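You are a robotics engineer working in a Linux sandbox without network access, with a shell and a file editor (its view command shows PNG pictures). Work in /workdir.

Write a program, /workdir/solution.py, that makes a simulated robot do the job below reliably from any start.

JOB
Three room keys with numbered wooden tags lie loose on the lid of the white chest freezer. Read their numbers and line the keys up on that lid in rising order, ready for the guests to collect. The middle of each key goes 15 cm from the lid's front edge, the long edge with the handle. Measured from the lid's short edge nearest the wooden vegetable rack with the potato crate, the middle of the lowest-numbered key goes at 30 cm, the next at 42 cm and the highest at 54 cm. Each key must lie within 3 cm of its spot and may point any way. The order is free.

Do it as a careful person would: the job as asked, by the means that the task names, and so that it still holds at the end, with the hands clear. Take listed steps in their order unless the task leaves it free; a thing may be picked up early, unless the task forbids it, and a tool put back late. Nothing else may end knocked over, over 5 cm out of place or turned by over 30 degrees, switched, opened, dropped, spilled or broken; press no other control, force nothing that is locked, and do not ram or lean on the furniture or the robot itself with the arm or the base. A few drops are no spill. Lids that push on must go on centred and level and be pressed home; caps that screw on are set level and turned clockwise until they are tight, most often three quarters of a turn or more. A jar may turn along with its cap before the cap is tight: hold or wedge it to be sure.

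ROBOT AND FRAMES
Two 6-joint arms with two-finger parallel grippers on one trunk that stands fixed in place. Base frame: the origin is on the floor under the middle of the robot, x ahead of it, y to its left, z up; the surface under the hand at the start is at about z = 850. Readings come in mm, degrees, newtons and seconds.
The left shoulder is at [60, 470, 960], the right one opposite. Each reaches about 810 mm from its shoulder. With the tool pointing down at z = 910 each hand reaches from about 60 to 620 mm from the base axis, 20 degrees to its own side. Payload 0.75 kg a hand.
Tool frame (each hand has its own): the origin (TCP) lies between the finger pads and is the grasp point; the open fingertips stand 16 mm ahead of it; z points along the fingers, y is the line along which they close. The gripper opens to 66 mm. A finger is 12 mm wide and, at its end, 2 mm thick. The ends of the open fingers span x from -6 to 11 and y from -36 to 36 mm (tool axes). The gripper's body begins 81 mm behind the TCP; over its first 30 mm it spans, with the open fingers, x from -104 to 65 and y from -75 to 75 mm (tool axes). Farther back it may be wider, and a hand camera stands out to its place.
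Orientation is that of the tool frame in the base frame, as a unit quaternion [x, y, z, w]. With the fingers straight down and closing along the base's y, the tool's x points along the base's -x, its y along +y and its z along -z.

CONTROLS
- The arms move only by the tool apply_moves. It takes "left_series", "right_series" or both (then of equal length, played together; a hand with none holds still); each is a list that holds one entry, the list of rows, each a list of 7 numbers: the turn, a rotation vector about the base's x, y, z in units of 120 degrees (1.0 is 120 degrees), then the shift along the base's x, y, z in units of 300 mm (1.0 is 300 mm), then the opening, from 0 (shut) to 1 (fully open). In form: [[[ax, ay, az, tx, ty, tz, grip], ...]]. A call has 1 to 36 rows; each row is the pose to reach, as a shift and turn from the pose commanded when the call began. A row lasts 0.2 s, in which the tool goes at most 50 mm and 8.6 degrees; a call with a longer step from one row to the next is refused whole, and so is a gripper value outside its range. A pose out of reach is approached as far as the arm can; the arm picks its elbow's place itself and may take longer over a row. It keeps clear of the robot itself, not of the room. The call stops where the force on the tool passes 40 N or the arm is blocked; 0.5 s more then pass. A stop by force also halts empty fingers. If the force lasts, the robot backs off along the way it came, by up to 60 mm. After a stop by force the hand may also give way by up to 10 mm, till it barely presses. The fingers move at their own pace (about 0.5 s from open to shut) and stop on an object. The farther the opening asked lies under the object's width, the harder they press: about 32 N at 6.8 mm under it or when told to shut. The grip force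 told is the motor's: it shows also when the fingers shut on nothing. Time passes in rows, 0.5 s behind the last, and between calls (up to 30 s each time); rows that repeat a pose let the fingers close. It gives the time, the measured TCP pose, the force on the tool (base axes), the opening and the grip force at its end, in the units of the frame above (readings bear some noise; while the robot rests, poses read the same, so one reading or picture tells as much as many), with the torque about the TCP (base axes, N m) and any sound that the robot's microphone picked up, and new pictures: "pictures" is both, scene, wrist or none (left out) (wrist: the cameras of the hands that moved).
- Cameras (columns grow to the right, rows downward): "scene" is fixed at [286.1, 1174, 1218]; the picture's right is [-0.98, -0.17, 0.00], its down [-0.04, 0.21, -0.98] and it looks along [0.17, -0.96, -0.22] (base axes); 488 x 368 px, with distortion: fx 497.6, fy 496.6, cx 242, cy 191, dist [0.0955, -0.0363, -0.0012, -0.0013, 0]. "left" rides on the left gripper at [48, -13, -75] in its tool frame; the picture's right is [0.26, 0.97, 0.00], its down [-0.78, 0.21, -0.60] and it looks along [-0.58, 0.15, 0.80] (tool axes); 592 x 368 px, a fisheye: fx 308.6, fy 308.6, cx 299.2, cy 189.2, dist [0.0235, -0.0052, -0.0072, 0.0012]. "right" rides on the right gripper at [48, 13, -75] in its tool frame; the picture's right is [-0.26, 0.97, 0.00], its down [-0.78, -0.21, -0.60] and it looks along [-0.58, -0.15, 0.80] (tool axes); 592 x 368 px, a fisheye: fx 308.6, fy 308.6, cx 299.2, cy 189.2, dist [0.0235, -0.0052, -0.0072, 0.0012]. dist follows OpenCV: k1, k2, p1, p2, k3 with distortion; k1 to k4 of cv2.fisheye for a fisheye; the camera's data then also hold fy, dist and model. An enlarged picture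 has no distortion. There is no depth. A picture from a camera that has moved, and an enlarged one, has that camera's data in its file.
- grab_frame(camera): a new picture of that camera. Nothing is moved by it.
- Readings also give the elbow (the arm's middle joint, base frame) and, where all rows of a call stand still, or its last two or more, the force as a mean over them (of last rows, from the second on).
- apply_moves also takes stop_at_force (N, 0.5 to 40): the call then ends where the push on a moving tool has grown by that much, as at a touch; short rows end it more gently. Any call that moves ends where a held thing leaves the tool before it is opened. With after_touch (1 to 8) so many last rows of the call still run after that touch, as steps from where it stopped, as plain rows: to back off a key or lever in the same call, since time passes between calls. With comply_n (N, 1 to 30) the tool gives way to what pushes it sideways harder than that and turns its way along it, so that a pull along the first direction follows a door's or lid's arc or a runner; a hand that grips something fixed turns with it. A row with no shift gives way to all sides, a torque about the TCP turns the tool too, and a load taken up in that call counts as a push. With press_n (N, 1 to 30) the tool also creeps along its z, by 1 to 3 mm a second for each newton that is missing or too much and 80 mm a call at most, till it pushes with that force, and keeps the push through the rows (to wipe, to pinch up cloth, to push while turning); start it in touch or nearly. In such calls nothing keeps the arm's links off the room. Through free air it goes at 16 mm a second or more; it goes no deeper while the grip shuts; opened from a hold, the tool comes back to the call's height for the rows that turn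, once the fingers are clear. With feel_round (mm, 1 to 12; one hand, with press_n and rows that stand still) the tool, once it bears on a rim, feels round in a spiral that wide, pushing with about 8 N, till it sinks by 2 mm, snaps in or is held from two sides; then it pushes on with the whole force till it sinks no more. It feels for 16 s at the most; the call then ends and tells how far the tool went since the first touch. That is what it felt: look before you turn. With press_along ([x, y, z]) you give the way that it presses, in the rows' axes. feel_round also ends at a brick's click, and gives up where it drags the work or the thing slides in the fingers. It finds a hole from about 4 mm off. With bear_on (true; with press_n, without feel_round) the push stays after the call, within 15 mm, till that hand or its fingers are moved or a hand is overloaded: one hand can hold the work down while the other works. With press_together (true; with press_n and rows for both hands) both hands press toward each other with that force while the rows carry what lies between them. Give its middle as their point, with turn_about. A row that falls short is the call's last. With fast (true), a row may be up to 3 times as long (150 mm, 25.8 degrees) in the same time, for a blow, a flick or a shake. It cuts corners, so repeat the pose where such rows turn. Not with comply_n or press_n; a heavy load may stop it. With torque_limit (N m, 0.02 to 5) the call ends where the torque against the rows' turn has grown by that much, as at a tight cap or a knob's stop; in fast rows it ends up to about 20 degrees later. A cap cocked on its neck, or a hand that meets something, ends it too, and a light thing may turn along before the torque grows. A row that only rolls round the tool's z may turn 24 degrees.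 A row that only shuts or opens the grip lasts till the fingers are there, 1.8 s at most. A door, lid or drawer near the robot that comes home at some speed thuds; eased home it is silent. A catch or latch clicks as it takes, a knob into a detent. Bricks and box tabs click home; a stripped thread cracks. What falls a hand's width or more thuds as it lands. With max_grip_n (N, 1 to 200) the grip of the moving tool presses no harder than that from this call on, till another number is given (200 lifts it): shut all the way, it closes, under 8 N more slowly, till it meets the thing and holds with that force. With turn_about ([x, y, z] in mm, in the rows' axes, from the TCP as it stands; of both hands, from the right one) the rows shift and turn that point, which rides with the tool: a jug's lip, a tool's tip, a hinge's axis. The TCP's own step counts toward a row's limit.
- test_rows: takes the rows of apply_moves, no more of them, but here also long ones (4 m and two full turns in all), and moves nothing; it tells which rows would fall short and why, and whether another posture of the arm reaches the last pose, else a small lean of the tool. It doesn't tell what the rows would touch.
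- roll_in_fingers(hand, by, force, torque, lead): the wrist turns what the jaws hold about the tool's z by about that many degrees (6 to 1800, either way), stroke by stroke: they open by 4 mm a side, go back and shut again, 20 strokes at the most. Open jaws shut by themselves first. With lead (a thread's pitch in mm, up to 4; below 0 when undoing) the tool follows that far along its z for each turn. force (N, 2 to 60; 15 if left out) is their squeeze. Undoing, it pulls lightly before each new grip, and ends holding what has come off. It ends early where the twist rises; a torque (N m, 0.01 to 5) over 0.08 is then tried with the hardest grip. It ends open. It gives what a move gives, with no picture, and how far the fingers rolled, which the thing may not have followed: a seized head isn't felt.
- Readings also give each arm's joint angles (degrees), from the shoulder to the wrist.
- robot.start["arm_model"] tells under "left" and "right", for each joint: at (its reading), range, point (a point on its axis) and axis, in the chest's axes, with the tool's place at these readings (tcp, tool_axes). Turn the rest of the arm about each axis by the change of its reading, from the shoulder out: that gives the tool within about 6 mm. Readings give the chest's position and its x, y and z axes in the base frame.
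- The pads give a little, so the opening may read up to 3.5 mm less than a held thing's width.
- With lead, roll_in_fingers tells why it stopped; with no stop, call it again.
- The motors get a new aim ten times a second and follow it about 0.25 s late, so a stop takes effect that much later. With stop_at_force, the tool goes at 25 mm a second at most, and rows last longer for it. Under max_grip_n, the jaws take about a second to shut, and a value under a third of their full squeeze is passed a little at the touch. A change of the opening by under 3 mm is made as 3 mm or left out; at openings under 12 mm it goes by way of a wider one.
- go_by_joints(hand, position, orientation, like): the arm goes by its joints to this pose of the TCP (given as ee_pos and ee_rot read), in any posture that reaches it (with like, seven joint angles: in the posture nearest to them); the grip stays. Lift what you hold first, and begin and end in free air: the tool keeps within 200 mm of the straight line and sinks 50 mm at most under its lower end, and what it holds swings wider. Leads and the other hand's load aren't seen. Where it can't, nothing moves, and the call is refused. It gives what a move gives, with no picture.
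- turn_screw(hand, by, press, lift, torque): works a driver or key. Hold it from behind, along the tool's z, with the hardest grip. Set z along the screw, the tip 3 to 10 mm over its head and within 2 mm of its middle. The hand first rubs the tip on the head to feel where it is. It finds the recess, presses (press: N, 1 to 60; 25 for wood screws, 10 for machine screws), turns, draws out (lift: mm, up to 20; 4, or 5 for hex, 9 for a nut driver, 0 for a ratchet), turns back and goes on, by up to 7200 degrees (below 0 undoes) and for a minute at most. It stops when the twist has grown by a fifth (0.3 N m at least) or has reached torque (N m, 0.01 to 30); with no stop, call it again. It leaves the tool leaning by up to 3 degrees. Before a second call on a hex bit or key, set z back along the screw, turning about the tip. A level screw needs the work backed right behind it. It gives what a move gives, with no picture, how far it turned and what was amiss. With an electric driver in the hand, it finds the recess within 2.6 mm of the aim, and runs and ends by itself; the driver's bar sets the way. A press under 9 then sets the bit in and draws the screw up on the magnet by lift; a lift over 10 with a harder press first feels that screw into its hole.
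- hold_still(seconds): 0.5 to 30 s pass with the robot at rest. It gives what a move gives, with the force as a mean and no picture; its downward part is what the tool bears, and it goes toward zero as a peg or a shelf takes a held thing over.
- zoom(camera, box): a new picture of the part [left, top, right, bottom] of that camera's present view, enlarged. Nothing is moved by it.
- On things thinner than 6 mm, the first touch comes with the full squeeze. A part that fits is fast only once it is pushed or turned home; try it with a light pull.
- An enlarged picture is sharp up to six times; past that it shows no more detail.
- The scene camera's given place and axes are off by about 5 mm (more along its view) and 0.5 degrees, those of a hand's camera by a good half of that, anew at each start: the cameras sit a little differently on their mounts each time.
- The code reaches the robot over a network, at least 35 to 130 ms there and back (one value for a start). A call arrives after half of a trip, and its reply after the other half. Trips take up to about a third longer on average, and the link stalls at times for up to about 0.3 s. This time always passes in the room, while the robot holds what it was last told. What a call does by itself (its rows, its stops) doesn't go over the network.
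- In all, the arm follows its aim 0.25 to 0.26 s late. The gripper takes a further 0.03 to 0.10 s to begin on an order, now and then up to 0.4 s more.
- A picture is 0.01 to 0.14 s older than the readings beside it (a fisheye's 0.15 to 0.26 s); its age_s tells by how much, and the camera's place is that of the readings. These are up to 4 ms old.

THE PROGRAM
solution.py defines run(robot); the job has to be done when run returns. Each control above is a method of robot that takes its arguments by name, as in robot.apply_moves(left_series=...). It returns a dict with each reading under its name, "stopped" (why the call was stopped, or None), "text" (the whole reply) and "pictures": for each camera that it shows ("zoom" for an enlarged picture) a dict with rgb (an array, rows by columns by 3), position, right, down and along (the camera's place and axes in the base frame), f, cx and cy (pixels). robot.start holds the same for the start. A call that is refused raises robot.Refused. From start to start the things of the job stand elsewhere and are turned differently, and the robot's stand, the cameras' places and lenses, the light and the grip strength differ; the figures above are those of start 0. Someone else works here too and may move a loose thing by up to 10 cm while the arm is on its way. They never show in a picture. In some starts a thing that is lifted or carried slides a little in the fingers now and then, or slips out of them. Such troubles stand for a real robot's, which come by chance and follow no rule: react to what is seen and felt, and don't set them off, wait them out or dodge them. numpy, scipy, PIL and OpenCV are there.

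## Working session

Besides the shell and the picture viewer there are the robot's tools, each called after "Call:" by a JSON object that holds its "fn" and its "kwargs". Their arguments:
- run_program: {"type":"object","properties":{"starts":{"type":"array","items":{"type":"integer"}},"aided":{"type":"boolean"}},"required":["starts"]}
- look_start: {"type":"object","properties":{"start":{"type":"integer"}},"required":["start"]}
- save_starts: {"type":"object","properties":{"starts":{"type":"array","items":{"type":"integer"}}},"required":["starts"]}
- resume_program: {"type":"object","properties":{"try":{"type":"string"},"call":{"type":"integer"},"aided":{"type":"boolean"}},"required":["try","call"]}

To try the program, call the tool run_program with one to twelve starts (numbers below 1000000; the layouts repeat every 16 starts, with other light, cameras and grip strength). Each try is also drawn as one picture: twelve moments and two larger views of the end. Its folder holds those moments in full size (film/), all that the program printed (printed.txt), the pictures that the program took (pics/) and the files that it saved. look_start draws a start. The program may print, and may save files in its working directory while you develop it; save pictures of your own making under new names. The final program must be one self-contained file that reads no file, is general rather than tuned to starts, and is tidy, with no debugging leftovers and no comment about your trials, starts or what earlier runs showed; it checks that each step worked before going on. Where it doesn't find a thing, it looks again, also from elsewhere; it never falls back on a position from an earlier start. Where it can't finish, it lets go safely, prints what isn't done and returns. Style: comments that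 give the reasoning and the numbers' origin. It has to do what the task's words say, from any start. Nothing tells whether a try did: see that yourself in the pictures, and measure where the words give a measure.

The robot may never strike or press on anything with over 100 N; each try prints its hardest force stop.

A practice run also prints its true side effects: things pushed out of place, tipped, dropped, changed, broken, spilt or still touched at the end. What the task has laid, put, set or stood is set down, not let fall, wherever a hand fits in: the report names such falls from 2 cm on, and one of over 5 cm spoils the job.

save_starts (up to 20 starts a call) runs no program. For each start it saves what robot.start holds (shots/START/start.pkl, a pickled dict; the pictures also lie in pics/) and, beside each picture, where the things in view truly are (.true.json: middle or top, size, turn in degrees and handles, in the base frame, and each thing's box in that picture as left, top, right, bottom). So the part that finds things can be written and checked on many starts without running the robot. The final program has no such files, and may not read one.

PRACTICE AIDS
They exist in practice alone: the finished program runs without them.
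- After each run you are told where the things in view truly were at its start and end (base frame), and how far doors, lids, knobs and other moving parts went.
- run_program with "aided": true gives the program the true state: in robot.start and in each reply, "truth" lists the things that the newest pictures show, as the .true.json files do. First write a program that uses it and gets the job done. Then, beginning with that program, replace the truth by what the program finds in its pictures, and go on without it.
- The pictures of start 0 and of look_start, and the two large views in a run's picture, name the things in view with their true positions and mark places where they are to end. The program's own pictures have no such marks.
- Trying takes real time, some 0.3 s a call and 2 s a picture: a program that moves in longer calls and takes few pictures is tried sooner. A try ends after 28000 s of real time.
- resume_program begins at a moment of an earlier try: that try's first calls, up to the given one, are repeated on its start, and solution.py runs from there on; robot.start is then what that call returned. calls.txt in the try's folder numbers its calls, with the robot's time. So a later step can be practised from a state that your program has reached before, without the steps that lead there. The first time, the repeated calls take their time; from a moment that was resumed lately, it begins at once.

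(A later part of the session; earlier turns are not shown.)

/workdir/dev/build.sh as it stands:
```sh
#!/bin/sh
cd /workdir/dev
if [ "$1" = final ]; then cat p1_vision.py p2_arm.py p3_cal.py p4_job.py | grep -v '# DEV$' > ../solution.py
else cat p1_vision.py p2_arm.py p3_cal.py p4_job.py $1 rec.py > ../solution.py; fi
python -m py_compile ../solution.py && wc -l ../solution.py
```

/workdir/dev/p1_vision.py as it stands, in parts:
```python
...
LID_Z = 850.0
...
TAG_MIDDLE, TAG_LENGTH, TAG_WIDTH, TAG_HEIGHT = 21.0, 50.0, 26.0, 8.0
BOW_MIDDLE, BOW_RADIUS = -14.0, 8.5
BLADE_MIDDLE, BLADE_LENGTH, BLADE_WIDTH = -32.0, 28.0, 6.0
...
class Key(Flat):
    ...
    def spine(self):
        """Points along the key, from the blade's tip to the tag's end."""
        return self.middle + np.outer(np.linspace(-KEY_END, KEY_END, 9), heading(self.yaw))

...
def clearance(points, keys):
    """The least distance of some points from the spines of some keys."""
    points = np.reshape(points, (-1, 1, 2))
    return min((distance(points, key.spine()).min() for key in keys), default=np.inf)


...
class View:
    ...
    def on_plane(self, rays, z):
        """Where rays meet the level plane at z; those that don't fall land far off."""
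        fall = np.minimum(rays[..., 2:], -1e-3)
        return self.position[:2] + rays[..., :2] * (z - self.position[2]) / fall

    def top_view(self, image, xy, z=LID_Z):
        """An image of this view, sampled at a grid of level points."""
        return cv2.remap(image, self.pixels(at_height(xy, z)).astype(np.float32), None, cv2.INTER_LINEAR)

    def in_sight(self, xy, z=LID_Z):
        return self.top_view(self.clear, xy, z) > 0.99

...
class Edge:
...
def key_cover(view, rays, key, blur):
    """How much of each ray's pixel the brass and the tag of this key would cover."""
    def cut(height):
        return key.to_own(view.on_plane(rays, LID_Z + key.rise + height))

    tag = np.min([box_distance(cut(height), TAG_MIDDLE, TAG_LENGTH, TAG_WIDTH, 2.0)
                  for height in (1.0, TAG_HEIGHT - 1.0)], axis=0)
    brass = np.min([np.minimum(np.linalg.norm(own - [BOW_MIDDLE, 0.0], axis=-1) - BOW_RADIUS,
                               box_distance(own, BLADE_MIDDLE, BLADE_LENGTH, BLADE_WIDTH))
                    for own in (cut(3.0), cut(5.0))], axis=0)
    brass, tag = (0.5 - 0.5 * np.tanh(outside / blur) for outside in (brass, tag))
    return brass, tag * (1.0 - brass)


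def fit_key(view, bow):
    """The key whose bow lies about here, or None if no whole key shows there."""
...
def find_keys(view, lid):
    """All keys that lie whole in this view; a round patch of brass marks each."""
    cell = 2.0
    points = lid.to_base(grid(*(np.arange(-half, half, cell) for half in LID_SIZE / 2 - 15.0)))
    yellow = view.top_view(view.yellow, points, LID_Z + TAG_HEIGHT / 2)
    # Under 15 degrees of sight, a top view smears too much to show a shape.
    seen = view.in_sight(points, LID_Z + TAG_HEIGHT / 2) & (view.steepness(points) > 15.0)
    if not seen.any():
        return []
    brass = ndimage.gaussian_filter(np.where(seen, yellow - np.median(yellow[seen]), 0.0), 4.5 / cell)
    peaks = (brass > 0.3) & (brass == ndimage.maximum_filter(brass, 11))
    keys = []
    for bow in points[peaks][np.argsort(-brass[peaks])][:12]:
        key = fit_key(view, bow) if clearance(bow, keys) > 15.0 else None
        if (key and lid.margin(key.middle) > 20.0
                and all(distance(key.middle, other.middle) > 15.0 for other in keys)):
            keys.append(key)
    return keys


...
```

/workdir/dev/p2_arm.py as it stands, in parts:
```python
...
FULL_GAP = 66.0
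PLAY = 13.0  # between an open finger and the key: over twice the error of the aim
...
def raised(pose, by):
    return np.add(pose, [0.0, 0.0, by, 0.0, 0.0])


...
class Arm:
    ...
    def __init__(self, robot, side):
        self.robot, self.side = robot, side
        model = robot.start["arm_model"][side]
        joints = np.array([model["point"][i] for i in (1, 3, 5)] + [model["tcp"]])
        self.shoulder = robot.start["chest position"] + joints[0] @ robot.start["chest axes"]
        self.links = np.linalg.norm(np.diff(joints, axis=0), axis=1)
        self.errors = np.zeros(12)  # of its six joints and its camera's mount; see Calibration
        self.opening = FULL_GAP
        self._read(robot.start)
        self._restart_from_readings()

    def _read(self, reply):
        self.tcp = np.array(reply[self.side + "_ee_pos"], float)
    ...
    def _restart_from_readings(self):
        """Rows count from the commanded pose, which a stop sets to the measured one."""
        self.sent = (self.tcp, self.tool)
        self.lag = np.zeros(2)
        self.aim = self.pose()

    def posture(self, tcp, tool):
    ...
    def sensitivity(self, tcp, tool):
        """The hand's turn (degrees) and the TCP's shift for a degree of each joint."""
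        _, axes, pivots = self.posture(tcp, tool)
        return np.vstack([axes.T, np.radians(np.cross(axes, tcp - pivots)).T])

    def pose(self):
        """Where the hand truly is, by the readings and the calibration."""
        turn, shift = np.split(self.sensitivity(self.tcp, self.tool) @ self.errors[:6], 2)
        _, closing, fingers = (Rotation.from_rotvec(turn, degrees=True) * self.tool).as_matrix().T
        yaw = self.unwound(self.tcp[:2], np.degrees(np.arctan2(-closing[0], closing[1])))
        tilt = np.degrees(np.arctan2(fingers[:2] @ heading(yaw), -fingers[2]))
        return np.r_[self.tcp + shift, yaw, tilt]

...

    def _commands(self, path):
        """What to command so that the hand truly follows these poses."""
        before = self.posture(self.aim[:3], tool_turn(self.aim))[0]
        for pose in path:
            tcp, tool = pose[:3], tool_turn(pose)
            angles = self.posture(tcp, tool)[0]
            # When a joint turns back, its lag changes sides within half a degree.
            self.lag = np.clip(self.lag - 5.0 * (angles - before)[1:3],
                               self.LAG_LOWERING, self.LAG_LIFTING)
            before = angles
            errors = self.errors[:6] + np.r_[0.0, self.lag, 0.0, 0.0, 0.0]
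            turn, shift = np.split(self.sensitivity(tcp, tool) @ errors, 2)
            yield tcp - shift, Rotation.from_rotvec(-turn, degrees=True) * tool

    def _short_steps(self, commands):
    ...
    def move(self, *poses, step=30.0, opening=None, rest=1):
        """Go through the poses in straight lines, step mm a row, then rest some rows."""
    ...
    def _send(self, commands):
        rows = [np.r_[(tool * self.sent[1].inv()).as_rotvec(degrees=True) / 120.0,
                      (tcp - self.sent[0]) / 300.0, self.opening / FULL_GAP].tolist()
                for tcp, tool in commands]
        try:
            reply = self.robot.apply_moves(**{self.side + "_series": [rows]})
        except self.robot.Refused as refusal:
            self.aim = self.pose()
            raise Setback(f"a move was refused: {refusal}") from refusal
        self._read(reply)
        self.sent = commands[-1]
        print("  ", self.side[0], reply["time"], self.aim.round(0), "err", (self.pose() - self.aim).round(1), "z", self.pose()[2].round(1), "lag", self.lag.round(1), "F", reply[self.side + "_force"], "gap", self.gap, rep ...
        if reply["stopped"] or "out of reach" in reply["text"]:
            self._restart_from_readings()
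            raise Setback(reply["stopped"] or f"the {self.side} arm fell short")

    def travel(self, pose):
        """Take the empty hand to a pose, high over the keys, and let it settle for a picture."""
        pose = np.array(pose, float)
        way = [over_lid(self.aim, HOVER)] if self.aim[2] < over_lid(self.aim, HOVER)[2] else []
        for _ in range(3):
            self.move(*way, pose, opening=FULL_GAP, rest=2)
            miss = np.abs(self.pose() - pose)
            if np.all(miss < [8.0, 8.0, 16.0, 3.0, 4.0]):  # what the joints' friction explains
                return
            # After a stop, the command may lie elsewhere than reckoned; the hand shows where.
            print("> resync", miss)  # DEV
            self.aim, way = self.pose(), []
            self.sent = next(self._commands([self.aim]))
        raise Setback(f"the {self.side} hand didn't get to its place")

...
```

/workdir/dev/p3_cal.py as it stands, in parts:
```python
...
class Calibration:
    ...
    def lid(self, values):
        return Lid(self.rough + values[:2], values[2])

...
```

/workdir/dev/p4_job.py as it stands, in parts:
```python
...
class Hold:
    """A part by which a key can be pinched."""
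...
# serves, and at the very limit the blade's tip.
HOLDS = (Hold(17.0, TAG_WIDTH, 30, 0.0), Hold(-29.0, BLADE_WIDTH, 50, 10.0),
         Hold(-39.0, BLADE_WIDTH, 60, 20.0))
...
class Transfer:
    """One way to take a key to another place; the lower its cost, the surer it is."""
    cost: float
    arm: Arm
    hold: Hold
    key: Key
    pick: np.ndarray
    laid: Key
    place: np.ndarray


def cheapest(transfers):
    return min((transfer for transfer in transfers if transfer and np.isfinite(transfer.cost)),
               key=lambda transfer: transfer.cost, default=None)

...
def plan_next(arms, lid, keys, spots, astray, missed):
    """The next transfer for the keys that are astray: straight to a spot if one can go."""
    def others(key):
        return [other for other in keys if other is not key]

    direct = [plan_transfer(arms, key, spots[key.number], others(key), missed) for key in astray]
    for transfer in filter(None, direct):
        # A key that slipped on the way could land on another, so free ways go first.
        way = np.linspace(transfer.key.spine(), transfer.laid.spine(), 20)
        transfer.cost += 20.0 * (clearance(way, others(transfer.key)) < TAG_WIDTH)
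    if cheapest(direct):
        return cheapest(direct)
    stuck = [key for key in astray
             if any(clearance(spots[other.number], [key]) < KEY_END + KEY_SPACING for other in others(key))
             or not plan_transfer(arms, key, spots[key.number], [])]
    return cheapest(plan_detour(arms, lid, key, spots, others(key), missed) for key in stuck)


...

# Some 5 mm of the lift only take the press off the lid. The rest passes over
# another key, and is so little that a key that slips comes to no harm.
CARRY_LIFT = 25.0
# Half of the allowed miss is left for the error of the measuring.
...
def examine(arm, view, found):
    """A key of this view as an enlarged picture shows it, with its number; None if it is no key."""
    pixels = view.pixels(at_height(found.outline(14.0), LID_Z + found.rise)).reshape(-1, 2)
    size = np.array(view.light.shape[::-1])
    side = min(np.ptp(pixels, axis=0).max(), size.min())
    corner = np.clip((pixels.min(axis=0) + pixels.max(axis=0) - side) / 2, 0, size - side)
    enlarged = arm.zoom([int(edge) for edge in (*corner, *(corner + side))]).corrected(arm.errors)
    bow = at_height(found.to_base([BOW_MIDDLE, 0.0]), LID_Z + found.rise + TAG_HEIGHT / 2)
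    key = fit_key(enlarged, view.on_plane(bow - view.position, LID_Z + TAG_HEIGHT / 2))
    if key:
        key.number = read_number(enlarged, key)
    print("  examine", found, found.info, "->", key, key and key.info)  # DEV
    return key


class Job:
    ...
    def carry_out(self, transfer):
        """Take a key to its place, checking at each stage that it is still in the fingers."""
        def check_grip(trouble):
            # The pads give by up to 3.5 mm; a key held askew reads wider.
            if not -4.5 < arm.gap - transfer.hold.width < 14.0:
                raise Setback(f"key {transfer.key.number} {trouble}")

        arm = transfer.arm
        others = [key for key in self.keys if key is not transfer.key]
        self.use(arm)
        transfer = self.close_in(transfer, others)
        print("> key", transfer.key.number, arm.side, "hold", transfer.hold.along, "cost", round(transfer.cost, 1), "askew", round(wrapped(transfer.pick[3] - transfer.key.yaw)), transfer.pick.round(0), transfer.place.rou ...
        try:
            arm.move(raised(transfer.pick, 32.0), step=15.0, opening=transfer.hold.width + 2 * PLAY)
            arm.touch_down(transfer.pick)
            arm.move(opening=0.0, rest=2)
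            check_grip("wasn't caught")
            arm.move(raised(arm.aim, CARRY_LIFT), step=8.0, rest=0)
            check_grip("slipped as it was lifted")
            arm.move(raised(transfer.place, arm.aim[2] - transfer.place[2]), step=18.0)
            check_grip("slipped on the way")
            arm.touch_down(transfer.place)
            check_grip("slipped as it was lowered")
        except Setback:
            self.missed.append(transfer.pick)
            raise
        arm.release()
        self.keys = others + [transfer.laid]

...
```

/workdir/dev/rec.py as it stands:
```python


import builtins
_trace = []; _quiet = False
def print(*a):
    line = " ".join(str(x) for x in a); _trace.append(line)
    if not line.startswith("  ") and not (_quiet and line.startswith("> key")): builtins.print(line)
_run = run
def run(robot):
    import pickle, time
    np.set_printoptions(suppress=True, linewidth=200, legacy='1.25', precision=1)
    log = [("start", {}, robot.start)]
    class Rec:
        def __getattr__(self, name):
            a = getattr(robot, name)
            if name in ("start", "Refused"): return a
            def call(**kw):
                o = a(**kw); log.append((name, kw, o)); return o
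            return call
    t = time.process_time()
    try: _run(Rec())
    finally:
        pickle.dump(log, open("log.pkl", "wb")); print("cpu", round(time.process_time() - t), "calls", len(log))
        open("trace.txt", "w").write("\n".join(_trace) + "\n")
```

```bash
cd /workdir/dev && python - <<'EOF'
s=open('p1_vision.py').read()
s=s.replace("BOW_MIDDLE, BOW_RADIUS = -14.0, 8.5","BOW_MIDDLE, BOW_RADIUS, BRASS_HEIGHT = -13.0, 9.0, 2.5")
s=s.replace("TAG_WIDTH, 2.0)\n","TAG_WIDTH, 3.0)\n").replace("(cut(3.0), cut(5.0))","(cut(0.5), cut(BRASS_HEIGHT))")
s=s.replace("yellow = view.top_view(view.yellow, points, LID_Z + TAG_HEIGHT / 2)","yellow = view.top_view(view.yellow, points, LID_Z + BRASS_HEIGHT)").replace("seen = view.in_sight(points, LID_Z + TAG_HEIGHT / 2)","seen = view.in_sight(points, LID_Z + BRASS_HEIGHT)")
open('p1_vision.py','w').write(s)
s=open('p2_arm.py').read()
s=s.replace('''        """Rows count from the commanded pose, which a stop sets to the measured one."""
        self.sent = (self.tcp, self.tool)
        self.lag = np.zeros(2)
        self.aim = self.pose()
''','''        """Rows count from the commanded pose; reckon that anew from where the hand rests."""
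        self.sent = self._command(self.tcp, self.tool, np.zeros(6))
        self.aim = self.pose()
''')
s=s.replace('''        self.opening = FULL_GAP
        self._read''','''        self.lag = np.zeros(2)
        self.opening = FULL_GAP
        self._read''')
s=s.replace('''    def _commands(self, path):''','''    def _command(self, tcp, tool, offsets):
        """What to command to get this tool pose in spite of the joints' lag and offsets."""
        errors = offsets + np.r_[0.0, self.lag, 0.0, 0.0, 0.0]
        turn, shift = np.split(self.sensitivity(tcp, tool) @ errors, 2)
        return tcp - shift, Rotation.from_rotvec(-turn, degrees=True) * tool

    def _commands(self, path):''')
s=s.replace('''            errors = self.errors[:6] + np.r_[0.0, self.lag, 0.0, 0.0, 0.0]
            turn, shift = np.split(self.sensitivity(tcp, tool) @ errors, 2)
            yield tcp - shift, Rotation.from_rotvec(-turn, degrees=True) * tool
''','''            yield self._command(tcp, tool, self.errors[:6])
''')
s=s.replace('''in reply["text"]:
            self._restart''','''in reply["text"]:
            self.lag = (self.LAG_LIFTING + self.LAG_LOWERING) / 2  # gravity's share remains
            self._restart''')
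s=s.replace('''            self.aim, way = self.pose(), []
            self.sent = next(self._commands([self.aim]))
''','''            self._restart_from_readings()
            way = []
''')
open('p2_arm.py','w').write(s)
s=open('p4_job.py').read()
s=s.replace('''LID_Z + found.rise + TAG_HEIGHT / 2)
    key = fit_key(enlarged, view.on_plane(bow - view.position, LID_Z + TAG_HEIGHT / 2))''','''LID_Z + found.rise + BRASS_HEIGHT)
    key = fit_key(enlarged, view.on_plane(bow - view.position, LID_Z + BRASS_HEIGHT))''')
s=s.replace('''    place: np.ndarray

''','''    place: np.ndarray

    def passes_over(self, others):
        return clearance(np.linspace(self.key.spine(), self.laid.spine(), 30), others) < TAG_WIDTH + PLAY

''')
s=s.replace('''        way = np.linspace(transfer.key.spine(), transfer.laid.spine(), 20)
        transfer.cost += 20.0 * (clearance(way, others(transfer.key)) < TAG_WIDTH)
''','''        transfer.cost += 20.0 * transfer.passes_over(others(transfer.key))
''')
s=s.replace('''# Some 5 mm of the lift only take the press off the lid. The rest passes over
# another key, and is so little that a key that slips comes to no harm.
CARRY_LIFT = 25.0''','''# Up to 10 mm of the lift only take the press off the lid. A low key comes to no harm if it slips.
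CARRY_LIFT = 21.0''')
s=s.replace('''            arm.move(raised(arm.aim, CARRY_LIFT), step=8.0, rest=0)
''','''            lift = CARRY_LIFT + TAG_HEIGHT * transfer.passes_over(others)
            arm.move(raised(arm.aim, lift), step=8.0, rest=0)
''').replace("Hold(17.0,","Hold(16.0,").replace("Hold(-29.0,","Hold(-30.0,")
open('p4_job.py','w').write(s)
EOF
sed -i 's/^KINDS = .*/KINDS = ["adjacent", "cross", "random"]/' scen.py; ./build.sh scen.py
```

```text
1163 ../solution.py
```

Call:
{"fn": "run_program", "kwargs": {"starts": [1000,2001,4242,30010,40011,123456,500012,999999], "aided": true}}

```text
start 1000: the program ran to its end; ended at 180 s after 134 calls; force stops 0; side effects: none; picture: runs/011_start1000/film.png
truly, at the start (base frame, mm): key of room two middle [595.0, 109.0, 854.0], turned 75.0 degrees; berry freezer lid middle [578.0, 200.0, 822.0], turned to -0.0 degrees (shut 0.0, open 80.0); key of room four middle [589.0, 322.0, 854.0], turned 110.0 degrees; key of room seven middle [586.0, -54.0, 854.0], turned 100.0 degrees
truly, at the end (base frame, mm): key of room two middle [467.0, 327.0, 854.0], turned 90.0 degrees; berry freezer lid middle [578.0, 200.0, 822.0], turned to -0.0 degrees (shut 0.0, open 80.0); key of room four middle [471.0, 209.0, 854.0], turned 88.0 degrees; key of room seven middle [470.0, 82.0, 854.0], turned 121.0 degrees; food locker door four middle [602.0, -501.0, 1026.0], turned to 0.0 degrees (shut 0.0, open 100.0); food locker turn catch four middle [593.0, -614.0, 1025.0], turned to 0.0 degrees (shut 0.0, open 90.0)
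truly, parts that move: berry freezer lid turns from 0 (shut) to 80 (open) degrees: -0 at the start, -0 to -0 on the way, -0 at the end; food locker door four turns from 0 (shut) to 100 (open) degrees: 0 at the start, 0 to 0 on the way, 0 at the end; food locker turn catch four turns from 0 (shut) to 90 (open) degrees: 0 at the start, 0 to 0 on the way, 0 at the end; food locker door one turns from 0 (shut) to 100 (open) degrees: 0 at the start, 0 to 0 on the way, 0 at the end
SCENARIO adjacent
> survey [(2, [607.0, 296.0], 20, 143), (4, [588.0, 337.0], 19, 177), (7, [589.0, -53.0], 10, 185)] lid [580. 202.]
> key 7 right hold 16.0 cost 7.8 askew 0 [595. -50. 866.  10.  50.] [476.  91. 866.  30.  50.]
> key 4 left hold 16.0 cost 6.6 askew -30 [599. 342. 867. -11.  20.] [481. 207. 867.   0.  20.]
> key 2 left hold 16.0 cost 0.9 askew 0 [618. 300. 867.  20.  20.] [481. 327. 867.  -0.  20.]
> survey [(2, [469.0, 330.0], 0, 3), (7, [473.0, 83.0], 31, 6), (4, [472.0, 212.0], -1, 7)] lid [580. 202.]
Done
cpu 12 calls 135

start 2001: the program ran to its end; ended at 256 s after 184 calls; force stops 0; side effects: none; picture: runs/011_start2001/film.png
truly, at the start (base frame, mm): key of room two middle [619.0, 185.0, 854.0], turned 75.0 degrees; berry freezer lid middle [578.0, 150.0, 822.0], turned to -0.0 degrees (shut 0.0, open 80.0); key of room four middle [654.0, 255.0, 854.0], turned 110.0 degrees; key of room seven middle [518.0, -154.0, 854.0], turned 100.0 degrees
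truly, at the end (base frame, mm): key of room two middle [465.0, 276.0, 854.0], turned 105.0 degrees; berry freezer lid middle [578.0, 150.0, 822.0], turned to -0.0 degrees (shut 0.0, open 80.0); key of room four middle [465.0, 157.0, 854.0], turned 90.0 degrees; key of room seven middle [467.0, 36.0, 854.0], turned 136.0 degrees; food locker door four middle [602.0, -551.0, 1026.0], turned to 0.0 degrees (shut 0.0, open 100.0)
truly, parts that move: berry freezer lid turns from 0 (shut) to 80 (open) degrees: -0 at the start, -0 to -0 on the way, -0 at the end; food locker door four turns from 0 (shut) to 100 (open) degrees: 0 at the start, 0 to 0 on the way, 0 at the end; food locker door seven turns from 0 (shut) to 100 (open) degrees: 0 at the start, 0 to 0 on the way, 0 at the end
SCENARIO random
> survey [(7, [450.0, -62.0], 24, 98), (2, [684.0, 464.0], -36, 289), (4, [392.0, 248.0], 48, 121)] lid [579. 149.]
> key 4 left hold 16.0 cost 0.9 askew 0 [403. 258. 867.  49.  10.] [482. 154. 867.   0.  10.]
> key 2 left hold 16.0 cost 3.8 askew 10 [693. 458. 867. -27.  30.] [478. 277. 867.  15.  30.]
> key 7 right hold 16.0 cost 4.9 askew 0 [458. -60. 867.  23.  35.] [475.  41. 867.  45.  35.]
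> survey [(7, [469.0, 35.0], 46, 2), (2, [465.0, 277.0], 15, 3), (4, [465.0, 157.0], 1, 4)] lid [579. 149.]
Done
cpu 13 calls 185

start 4242: the program ran to its end; ended at 240 s after 178 calls; force stops 0; side effects: none; picture: runs/011_start4242/film.png
truly, at the start (base frame, mm): key of room two middle [562.0, 40.0, 854.0], turned 75.0 degrees; berry freezer lid middle [578.0, 150.0, 822.0], turned to -0.0 degrees (shut 0.0, open 80.0); key of room four middle [582.0, 297.0, 854.0], turned 110.0 degrees; key of room seven middle [434.0, -61.0, 854.0], turned 100.0 degrees; food locker turn catch four middle [593.0, -664.0, 1025.0], turned to 0.0 degrees (shut 0.0, open 90.0); food locker door four middle [602.0, -550.0, 1026.0], turned to 0.0 degrees (shut 0.0, open 100.0); food locker door five middle [602.0, -850.0, 1026.0], turned to 0.0 degrees (shut 0.0, open 100.0); food locker turn catch five middle [593.0, -964.0, 1025.0], turned to 0.0 degrees (shut 0.0, open 90.0); food locker door one middle [602.0, -550.0, 1376.0], turned to 0.0 degrees (shut 0.0, open 100.0); food locker turn catch seven middle [593.0, -664.0, 675.0], turned to 0.0 degrees (shut 0.0, open 90.0); food locker door seven middle [602.0, -550.0, 676.0], turned to 0.0 degrees (shut 0.0, open 100.0); food locker door two middle [602.0, -850.0, 1376.0], turned to 0.0 degrees (shut 0.0, open 100.0)
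truly, at the end (base frame, mm): key of room two middle [472.0, 278.0, 854.0], turned 106.0 degrees; berry freezer lid middle [578.0, 150.0, 822.0], turned to -0.0 degrees (shut 0.0, open 80.0); key of room four middle [465.0, 157.0, 854.0], turned 105.0 degrees; key of room seven middle [464.0, 35.0, 854.0], turned 14.0 degrees; food locker door four middle [602.0, -550.0, 1026.0], turned to 0.0 degrees (shut 0.0, open 100.0)
truly, parts that move: berry freezer lid turns from 0 (shut) to 80 (open) degrees: -0 at the start, -0 to -0 on the way, -0 at the end; food locker turn catch four turns from 0 (shut) to 90 (open) degrees: 0 at the start, 0 to 0 on the way, 0 at the end; food locker door four turns from 0 (shut) to 100 (open) degrees: 0 at the start, 0 to 0 on the way, 0 at the end; food locker door five turns from 0 (shut) to 100 (open) degrees: 0 at the start, 0 to 0 on the way, 0 at the end; food locker turn catch five turns from 0 (shut) to 90 (open) degrees: 0 at the start, 0 to 0 on the way, 0 at the end; food locker door one turns from 0 (shut) to 100 (open) degrees: 0 at the start, 0 to 0 on the way, 0 at the end; food locker turn catch seven turns from 0 (shut) to 90 (open) degrees: 0 at the start, 0 to 0 on the way, 0 at the end; food locker door seven turns from 0 (shut) to 100 (open) degrees: 0 at the start, 0 to 0 on the way, 0 at the end
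SCENARIO cross
> survey [(7, [408.0, -28.0], -38, 88), (4, [582.0, 352.0], 72, 227), (2, [528.0, 22.0], -73, 259)] lid [582. 149.]
> key 4 left hold 16.0 cost 1.6 askew 0 [582. 368. 867.  72.  10.] [484. 159. 867.  15.  10.]
> key 7 left hold 16.0 cost 4.4 askew 0 [421. -35. 867. -38.  25.] [472.  23. 867. -75.  25.]
> key 2 left hold 16.0 cost 6.0 askew 10 [533.  14. 867. -64.  35.] [482. 278. 867.  15.  35.]
> survey [(2, [476.0, 278.0], 15, 6), (7, [467.0, 34.0], -76, 2), (4, [469.0, 157.0], 15, 2)] lid [582. 149.]
Done
cpu 12 calls 179

start 30010: the program ran to its end; ended at 229 s after 165 calls; force stops 0; side effects: none; picture: runs/011_start30010/film.png
truly, at the start (base frame, mm): key of room two middle [458.0, 87.0, 854.0], turned 75.0 degrees; berry freezer lid middle [578.0, 150.0, 822.0], turned to -0.0 degrees (shut 0.0, open 80.0); key of room four middle [662.0, 194.0, 854.0], turned 110.0 degrees; key of room seven middle [626.0, -64.0, 854.0], turned 100.0 degrees
truly, at the end (base frame, mm): key of room two middle [470.0, 280.0, 854.0], turned 106.0 degrees; berry freezer lid middle [578.0, 150.0, 822.0], turned to -0.0 degrees (shut 0.0, open 80.0); key of room four middle [472.0, 159.0, 854.0], turned 90.0 degrees; key of room seven middle [471.0, 39.0, 854.0], turned 89.0 degrees; food locker door four middle [602.0, -550.0, 1026.0], turned to 0.0 degrees (shut 0.0, open 100.0)
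truly, parts that move: berry freezer lid turns from 0 (shut) to 80 (open) degrees: -0 at the start, -0 to -0 on the way, -0 at the end; food locker door four turns from 0 (shut) to 100 (open) degrees: 0 at the start, 0 to 0 on the way, 0 at the end
setup: key 4 isn't where it was seen
SCENARIO random
> survey [(2, [686.0, 135.0], -24, 261), (4, [684.0, 235.0], -12, 231), (7, [441.0, 93.0], 22, 62)] lid [579. 152.]
> key 7 left hold 16.0 cost 2.1 askew 0 [451.  97. 867.  22.  30.] [478.  37. 867.   0.  30.]
> key 4 left hold 16.0 cost 3.9 askew 0 [692. 228. 867. -13.  40.] [477. 157. 867.  -0.  40.]
> key 2 left hold 16.0 cost 8.9 askew 0 [691. 127. 866. -24.  50.] [475. 279. 866.  15.  50.]
> survey [(2, [469.0, 283.0], 16, 7), (7, [470.0, 40.0], -1, 4), (4, [471.0, 162.0], 1, 7)] lid [579. 152.]
Done
cpu 13 calls 166

start 40011: the program ran to its end; ended at 173 s after 134 calls; force stops 0; side effects: none; picture: runs/011_start40011/film.png
truly, at the start (base frame, mm): key of room two middle [494.0, 152.0, 854.0], turned 75.0 degrees; berry freezer lid middle [578.0, 100.0, 822.0], turned to -0.0 degrees (shut 0.0, open 80.0); key of room four middle [440.0, 247.0, 854.0], turned 110.0 degrees; key of room seven middle [422.0, -139.0, 854.0], turned 100.0 degrees
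truly, at the end (base frame, mm): key of room two middle [463.0, 229.0, 854.0], turned 89.0 degrees; berry freezer lid middle [578.0, 100.0, 822.0], turned to -0.0 degrees (shut 0.0, open 80.0); key of room four middle [464.0, 110.0, 854.0], turned 89.0 degrees; key of room seven middle [465.0, -17.0, 854.0], turned 106.0 degrees; food locker door four middle [602.0, -600.0, 1026.0], turned to 0.0 degrees (shut 0.0, open 100.0)
truly, parts that move: berry freezer lid turns from 0 (shut) to 80 (open) degrees: -0 at the start, -0 to -0 on the way, -0 at the end; food locker door four turns from 0 (shut) to 100 (open) degrees: 0 at the start, 0 to 0 on the way, 0 at the end
SCENARIO adjacent
> survey [(2, [445.0, 221.0], 26, 16), (4, [428.0, 263.0], 21, 159), (7, [417.0, -139.0], 10, 134)] lid [572. 103.]
> key 7 right hold 16.0 cost 2.4 askew 0 [ 430. -133.  867.   10.   30.] [472. -10. 867.  15.  30.]
> key 4 left hold -30.0 cost 10.3 askew 0 [403. 250. 867.  21.  10.] [429. 107. 867.   0.  10.]
> key 2 left hold 16.0 cost 0.4 askew 0 [461. 226. 867.  26.  10.] [474. 227. 867.   0.  10.]
> survey [(7, [459.0, -17.0], 16, 5), (4, [459.0, 112.0], 0, 5), (2, [456.0, 231.0], 0, 6)] lid [572. 103.]
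Done
cpu 14 calls 135

start 123456: the program ran to its end; ended at 236 s after 169 calls; force stops 0; side effects: none; picture: runs/011_start123456/film.png
truly, at the start (base frame, mm): key of room two middle [577.0, 111.0, 854.0], turned 75.0 degrees; berry freezer lid middle [578.0, 150.0, 822.0], turned to -0.0 degrees (shut 0.0, open 80.0); key of room four middle [658.0, 282.0, 854.0], turned 110.0 degrees; key of room seven middle [567.0, -145.0, 854.0], turned 100.0 degrees
truly, at the end (base frame, mm): key of room two middle [467.0, 280.0, 854.0], turned 103.0 degrees; berry freezer lid middle [578.0, 150.0, 822.0], turned to -0.0 degrees (shut 0.0, open 80.0); key of room four middle [463.0, 158.0, 854.0], turned 89.0 degrees; key of room seven middle [469.0, 34.0, 854.0], turned 136.0 degrees; food locker door four middle [602.0, -551.0, 1026.0], turned to 0.0 degrees (shut 0.0, open 100.0)
truly, parts that move: berry freezer lid turns from 0 (shut) to 80 (open) degrees: -0 at the start, -0 to -0 on the way, -0 at the end; food locker door four turns from 0 (shut) to 100 (open) degrees: 0 at the start, 0 to 0 on the way, 0 at the end; food locker door seven turns from 0 (shut) to 100 (open) degrees: 0 at the start, 0 to 0 on the way, 0 at the end; food locker turn catch four turns from 0 (shut) to 90 (open) degrees: 0 at the start, 0 to 0 on the way, 0 at the end
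SCENARIO cross
> survey [(4, [623.0, 246.0], -44, 179), (2, [547.0, 93.0], 30, 198), (7, [563.0, -217.0], 97, 270)] lid [581. 149.]
> key 4 left hold 16.0 cost 2.1 askew 0 [634. 239. 867. -44.  25.] [481. 155. 867.  -0.  25.]
> key 2 left hold 16.0 cost 5.5 askew -20 [559. 103. 867.  11.  35.] [480. 278. 867.  15.  35.]
> key 7 right hold 16.0 cost 5.1 askew 0 [ 557. -205.  867.   97.   35.] [476.  43. 867.  45.  35.]
> survey [(2, [470.0, 281.0], 13, 6), (4, [466.0, 157.0], -1, 3), (7, [471.0, 31.0], 45, 5)] lid [581. 149.]
Done
cpu 12 calls 170

start 500012: the program ran to its end; ended at 266 s after 183 calls; force stops 0; side effects: none; picture: runs/011_start500012/film.png
truly, at the start (base frame, mm): key of room two middle [552.0, 205.0, 854.0], turned 75.0 degrees; berry freezer lid middle [578.0, 200.0, 822.0], turned to -0.0 degrees (shut 0.0, open 80.0); key of room four middle [585.0, 347.0, 854.0], turned 110.0 degrees; key of room seven middle [423.0, 7.0, 854.0], turned 100.0 degrees
truly, at the end (base frame, mm): key of room two middle [473.0, 325.0, 854.0], turned 105.0 degrees; berry freezer lid middle [578.0, 200.0, 822.0], turned to -0.0 degrees (shut 0.0, open 80.0); key of room four middle [471.0, 207.0, 854.0], turned 90.0 degrees; key of room seven middle [471.0, 86.0, 854.0], turned 136.0 degrees; food locker door four middle [602.0, -500.0, 1026.0], turned to 0.0 degrees (shut 0.0, open 100.0)
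truly, parts that move: berry freezer lid turns from 0 (shut) to 80 (open) degrees: -0 at the start, -0 to -0 on the way, -0 at the end; food locker door four turns from 0 (shut) to 100 (open) degrees: 0 at the start, 0 to 0 on the way, 0 at the end; food locker turn catch four turns from 0 (shut) to 90 (open) degrees: 0 at the start, 0 to 0 on the way, 0 at the end; food locker door one turns from 0 (shut) to 100 (open) degrees: 0 at the start, 0 to 0 on the way, 0 at the end; food locker door seven turns from 0 (shut) to 100 (open) degrees: 0 at the start, 0 to 0 on the way, 0 at the end
SCENARIO random
> survey [(4, [548.0, 310.0], 34, 130), (2, [441.0, -112.0], -44, 439), (7, [626.0, -165.0], 40, 294)] lid [583. 201.]
> key 4 left hold 16.0 cost 0.5 askew 0 [557. 318. 867.  33.  10.] [485. 206. 867.  -0.  10.]
> key 7 right hold 16.0 cost 8.6 askew 10 [ 631. -158.  866.   50.   45.] [478.  92. 866.  45.  45.]
> key 2 left hold 16.0 cost 8.2 askew 0 [ 446. -119.  866.  -44.   50.] [479. 328. 866.  15.  50.]
> survey [(2, [476.0, 326.0], 15, 5), (7, [475.0, 85.0], 46, 3), (4, [474.0, 207.0], 1, 3)] lid [583. 201.]
Done
cpu 13 calls 184

start 999999: the program ran to its end; ended at 186 s after 128 calls; force stops 0; side effects: none; picture: runs/011_start999999/film.png
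truly, at the start (base frame, mm): key of room two middle [637.0, 101.0, 854.0], turned 75.0 degrees; berry freezer lid middle [628.0, 100.0, 822.0], turned to -0.0 degrees (shut 0.0, open 80.0); key of room four middle [698.0, 202.0, 854.0], turned 110.0 degrees; key of room seven middle [615.0, -172.0, 854.0], turned 100.0 degrees
truly, at the end (base frame, mm): key of room two middle [519.0, 227.0, 854.0], turned 105.0 degrees; berry freezer lid middle [628.0, 100.0, 822.0], turned to -0.0 degrees (shut 0.0, open 80.0); key of room four middle [519.0, 108.0, 854.0], turned 90.0 degrees; key of room seven middle [514.0, -16.0, 854.0], turned 121.0 degrees
truly, parts that move: berry freezer lid turns from 0 (shut) to 80 (open) degrees: -0 at the start, -0 to -0 on the way, -0 at the end; food locker door four turns from 0 (shut) to 100 (open) degrees: 0 at the start, 0 to 0 on the way, 0 at the end
SCENARIO adjacent
> survey [(4, [675.0, 127.0], -18, 157), (2, [639.0, 91.0], -16, 177), (7, [619.0, -175.0], 9, 186)] lid [632.  97.]
> key 7 right hold 16.0 cost 3.9 askew 0 [ 629. -176.  867.   10.   35.] [529. -12. 867.  30.  35.]
> key 2 left hold 16.0 cost 13.7 askew 0 [647.  89. 866. -16.  50.] [530. 225. 866.  15.  50.]
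> key 4 left hold 16.0 cost 7.4 askew 0 [683. 124. 866. -19.  50.] [529. 102. 866.   0.  50.]
> survey [(2, [523.0, 226.0], 15, 5), (4, [524.0, 106.0], 0, 5), (7, [519.0, -18.0], 31, 1)] lid [632.  97.]
Done
cpu 11 calls 129
```

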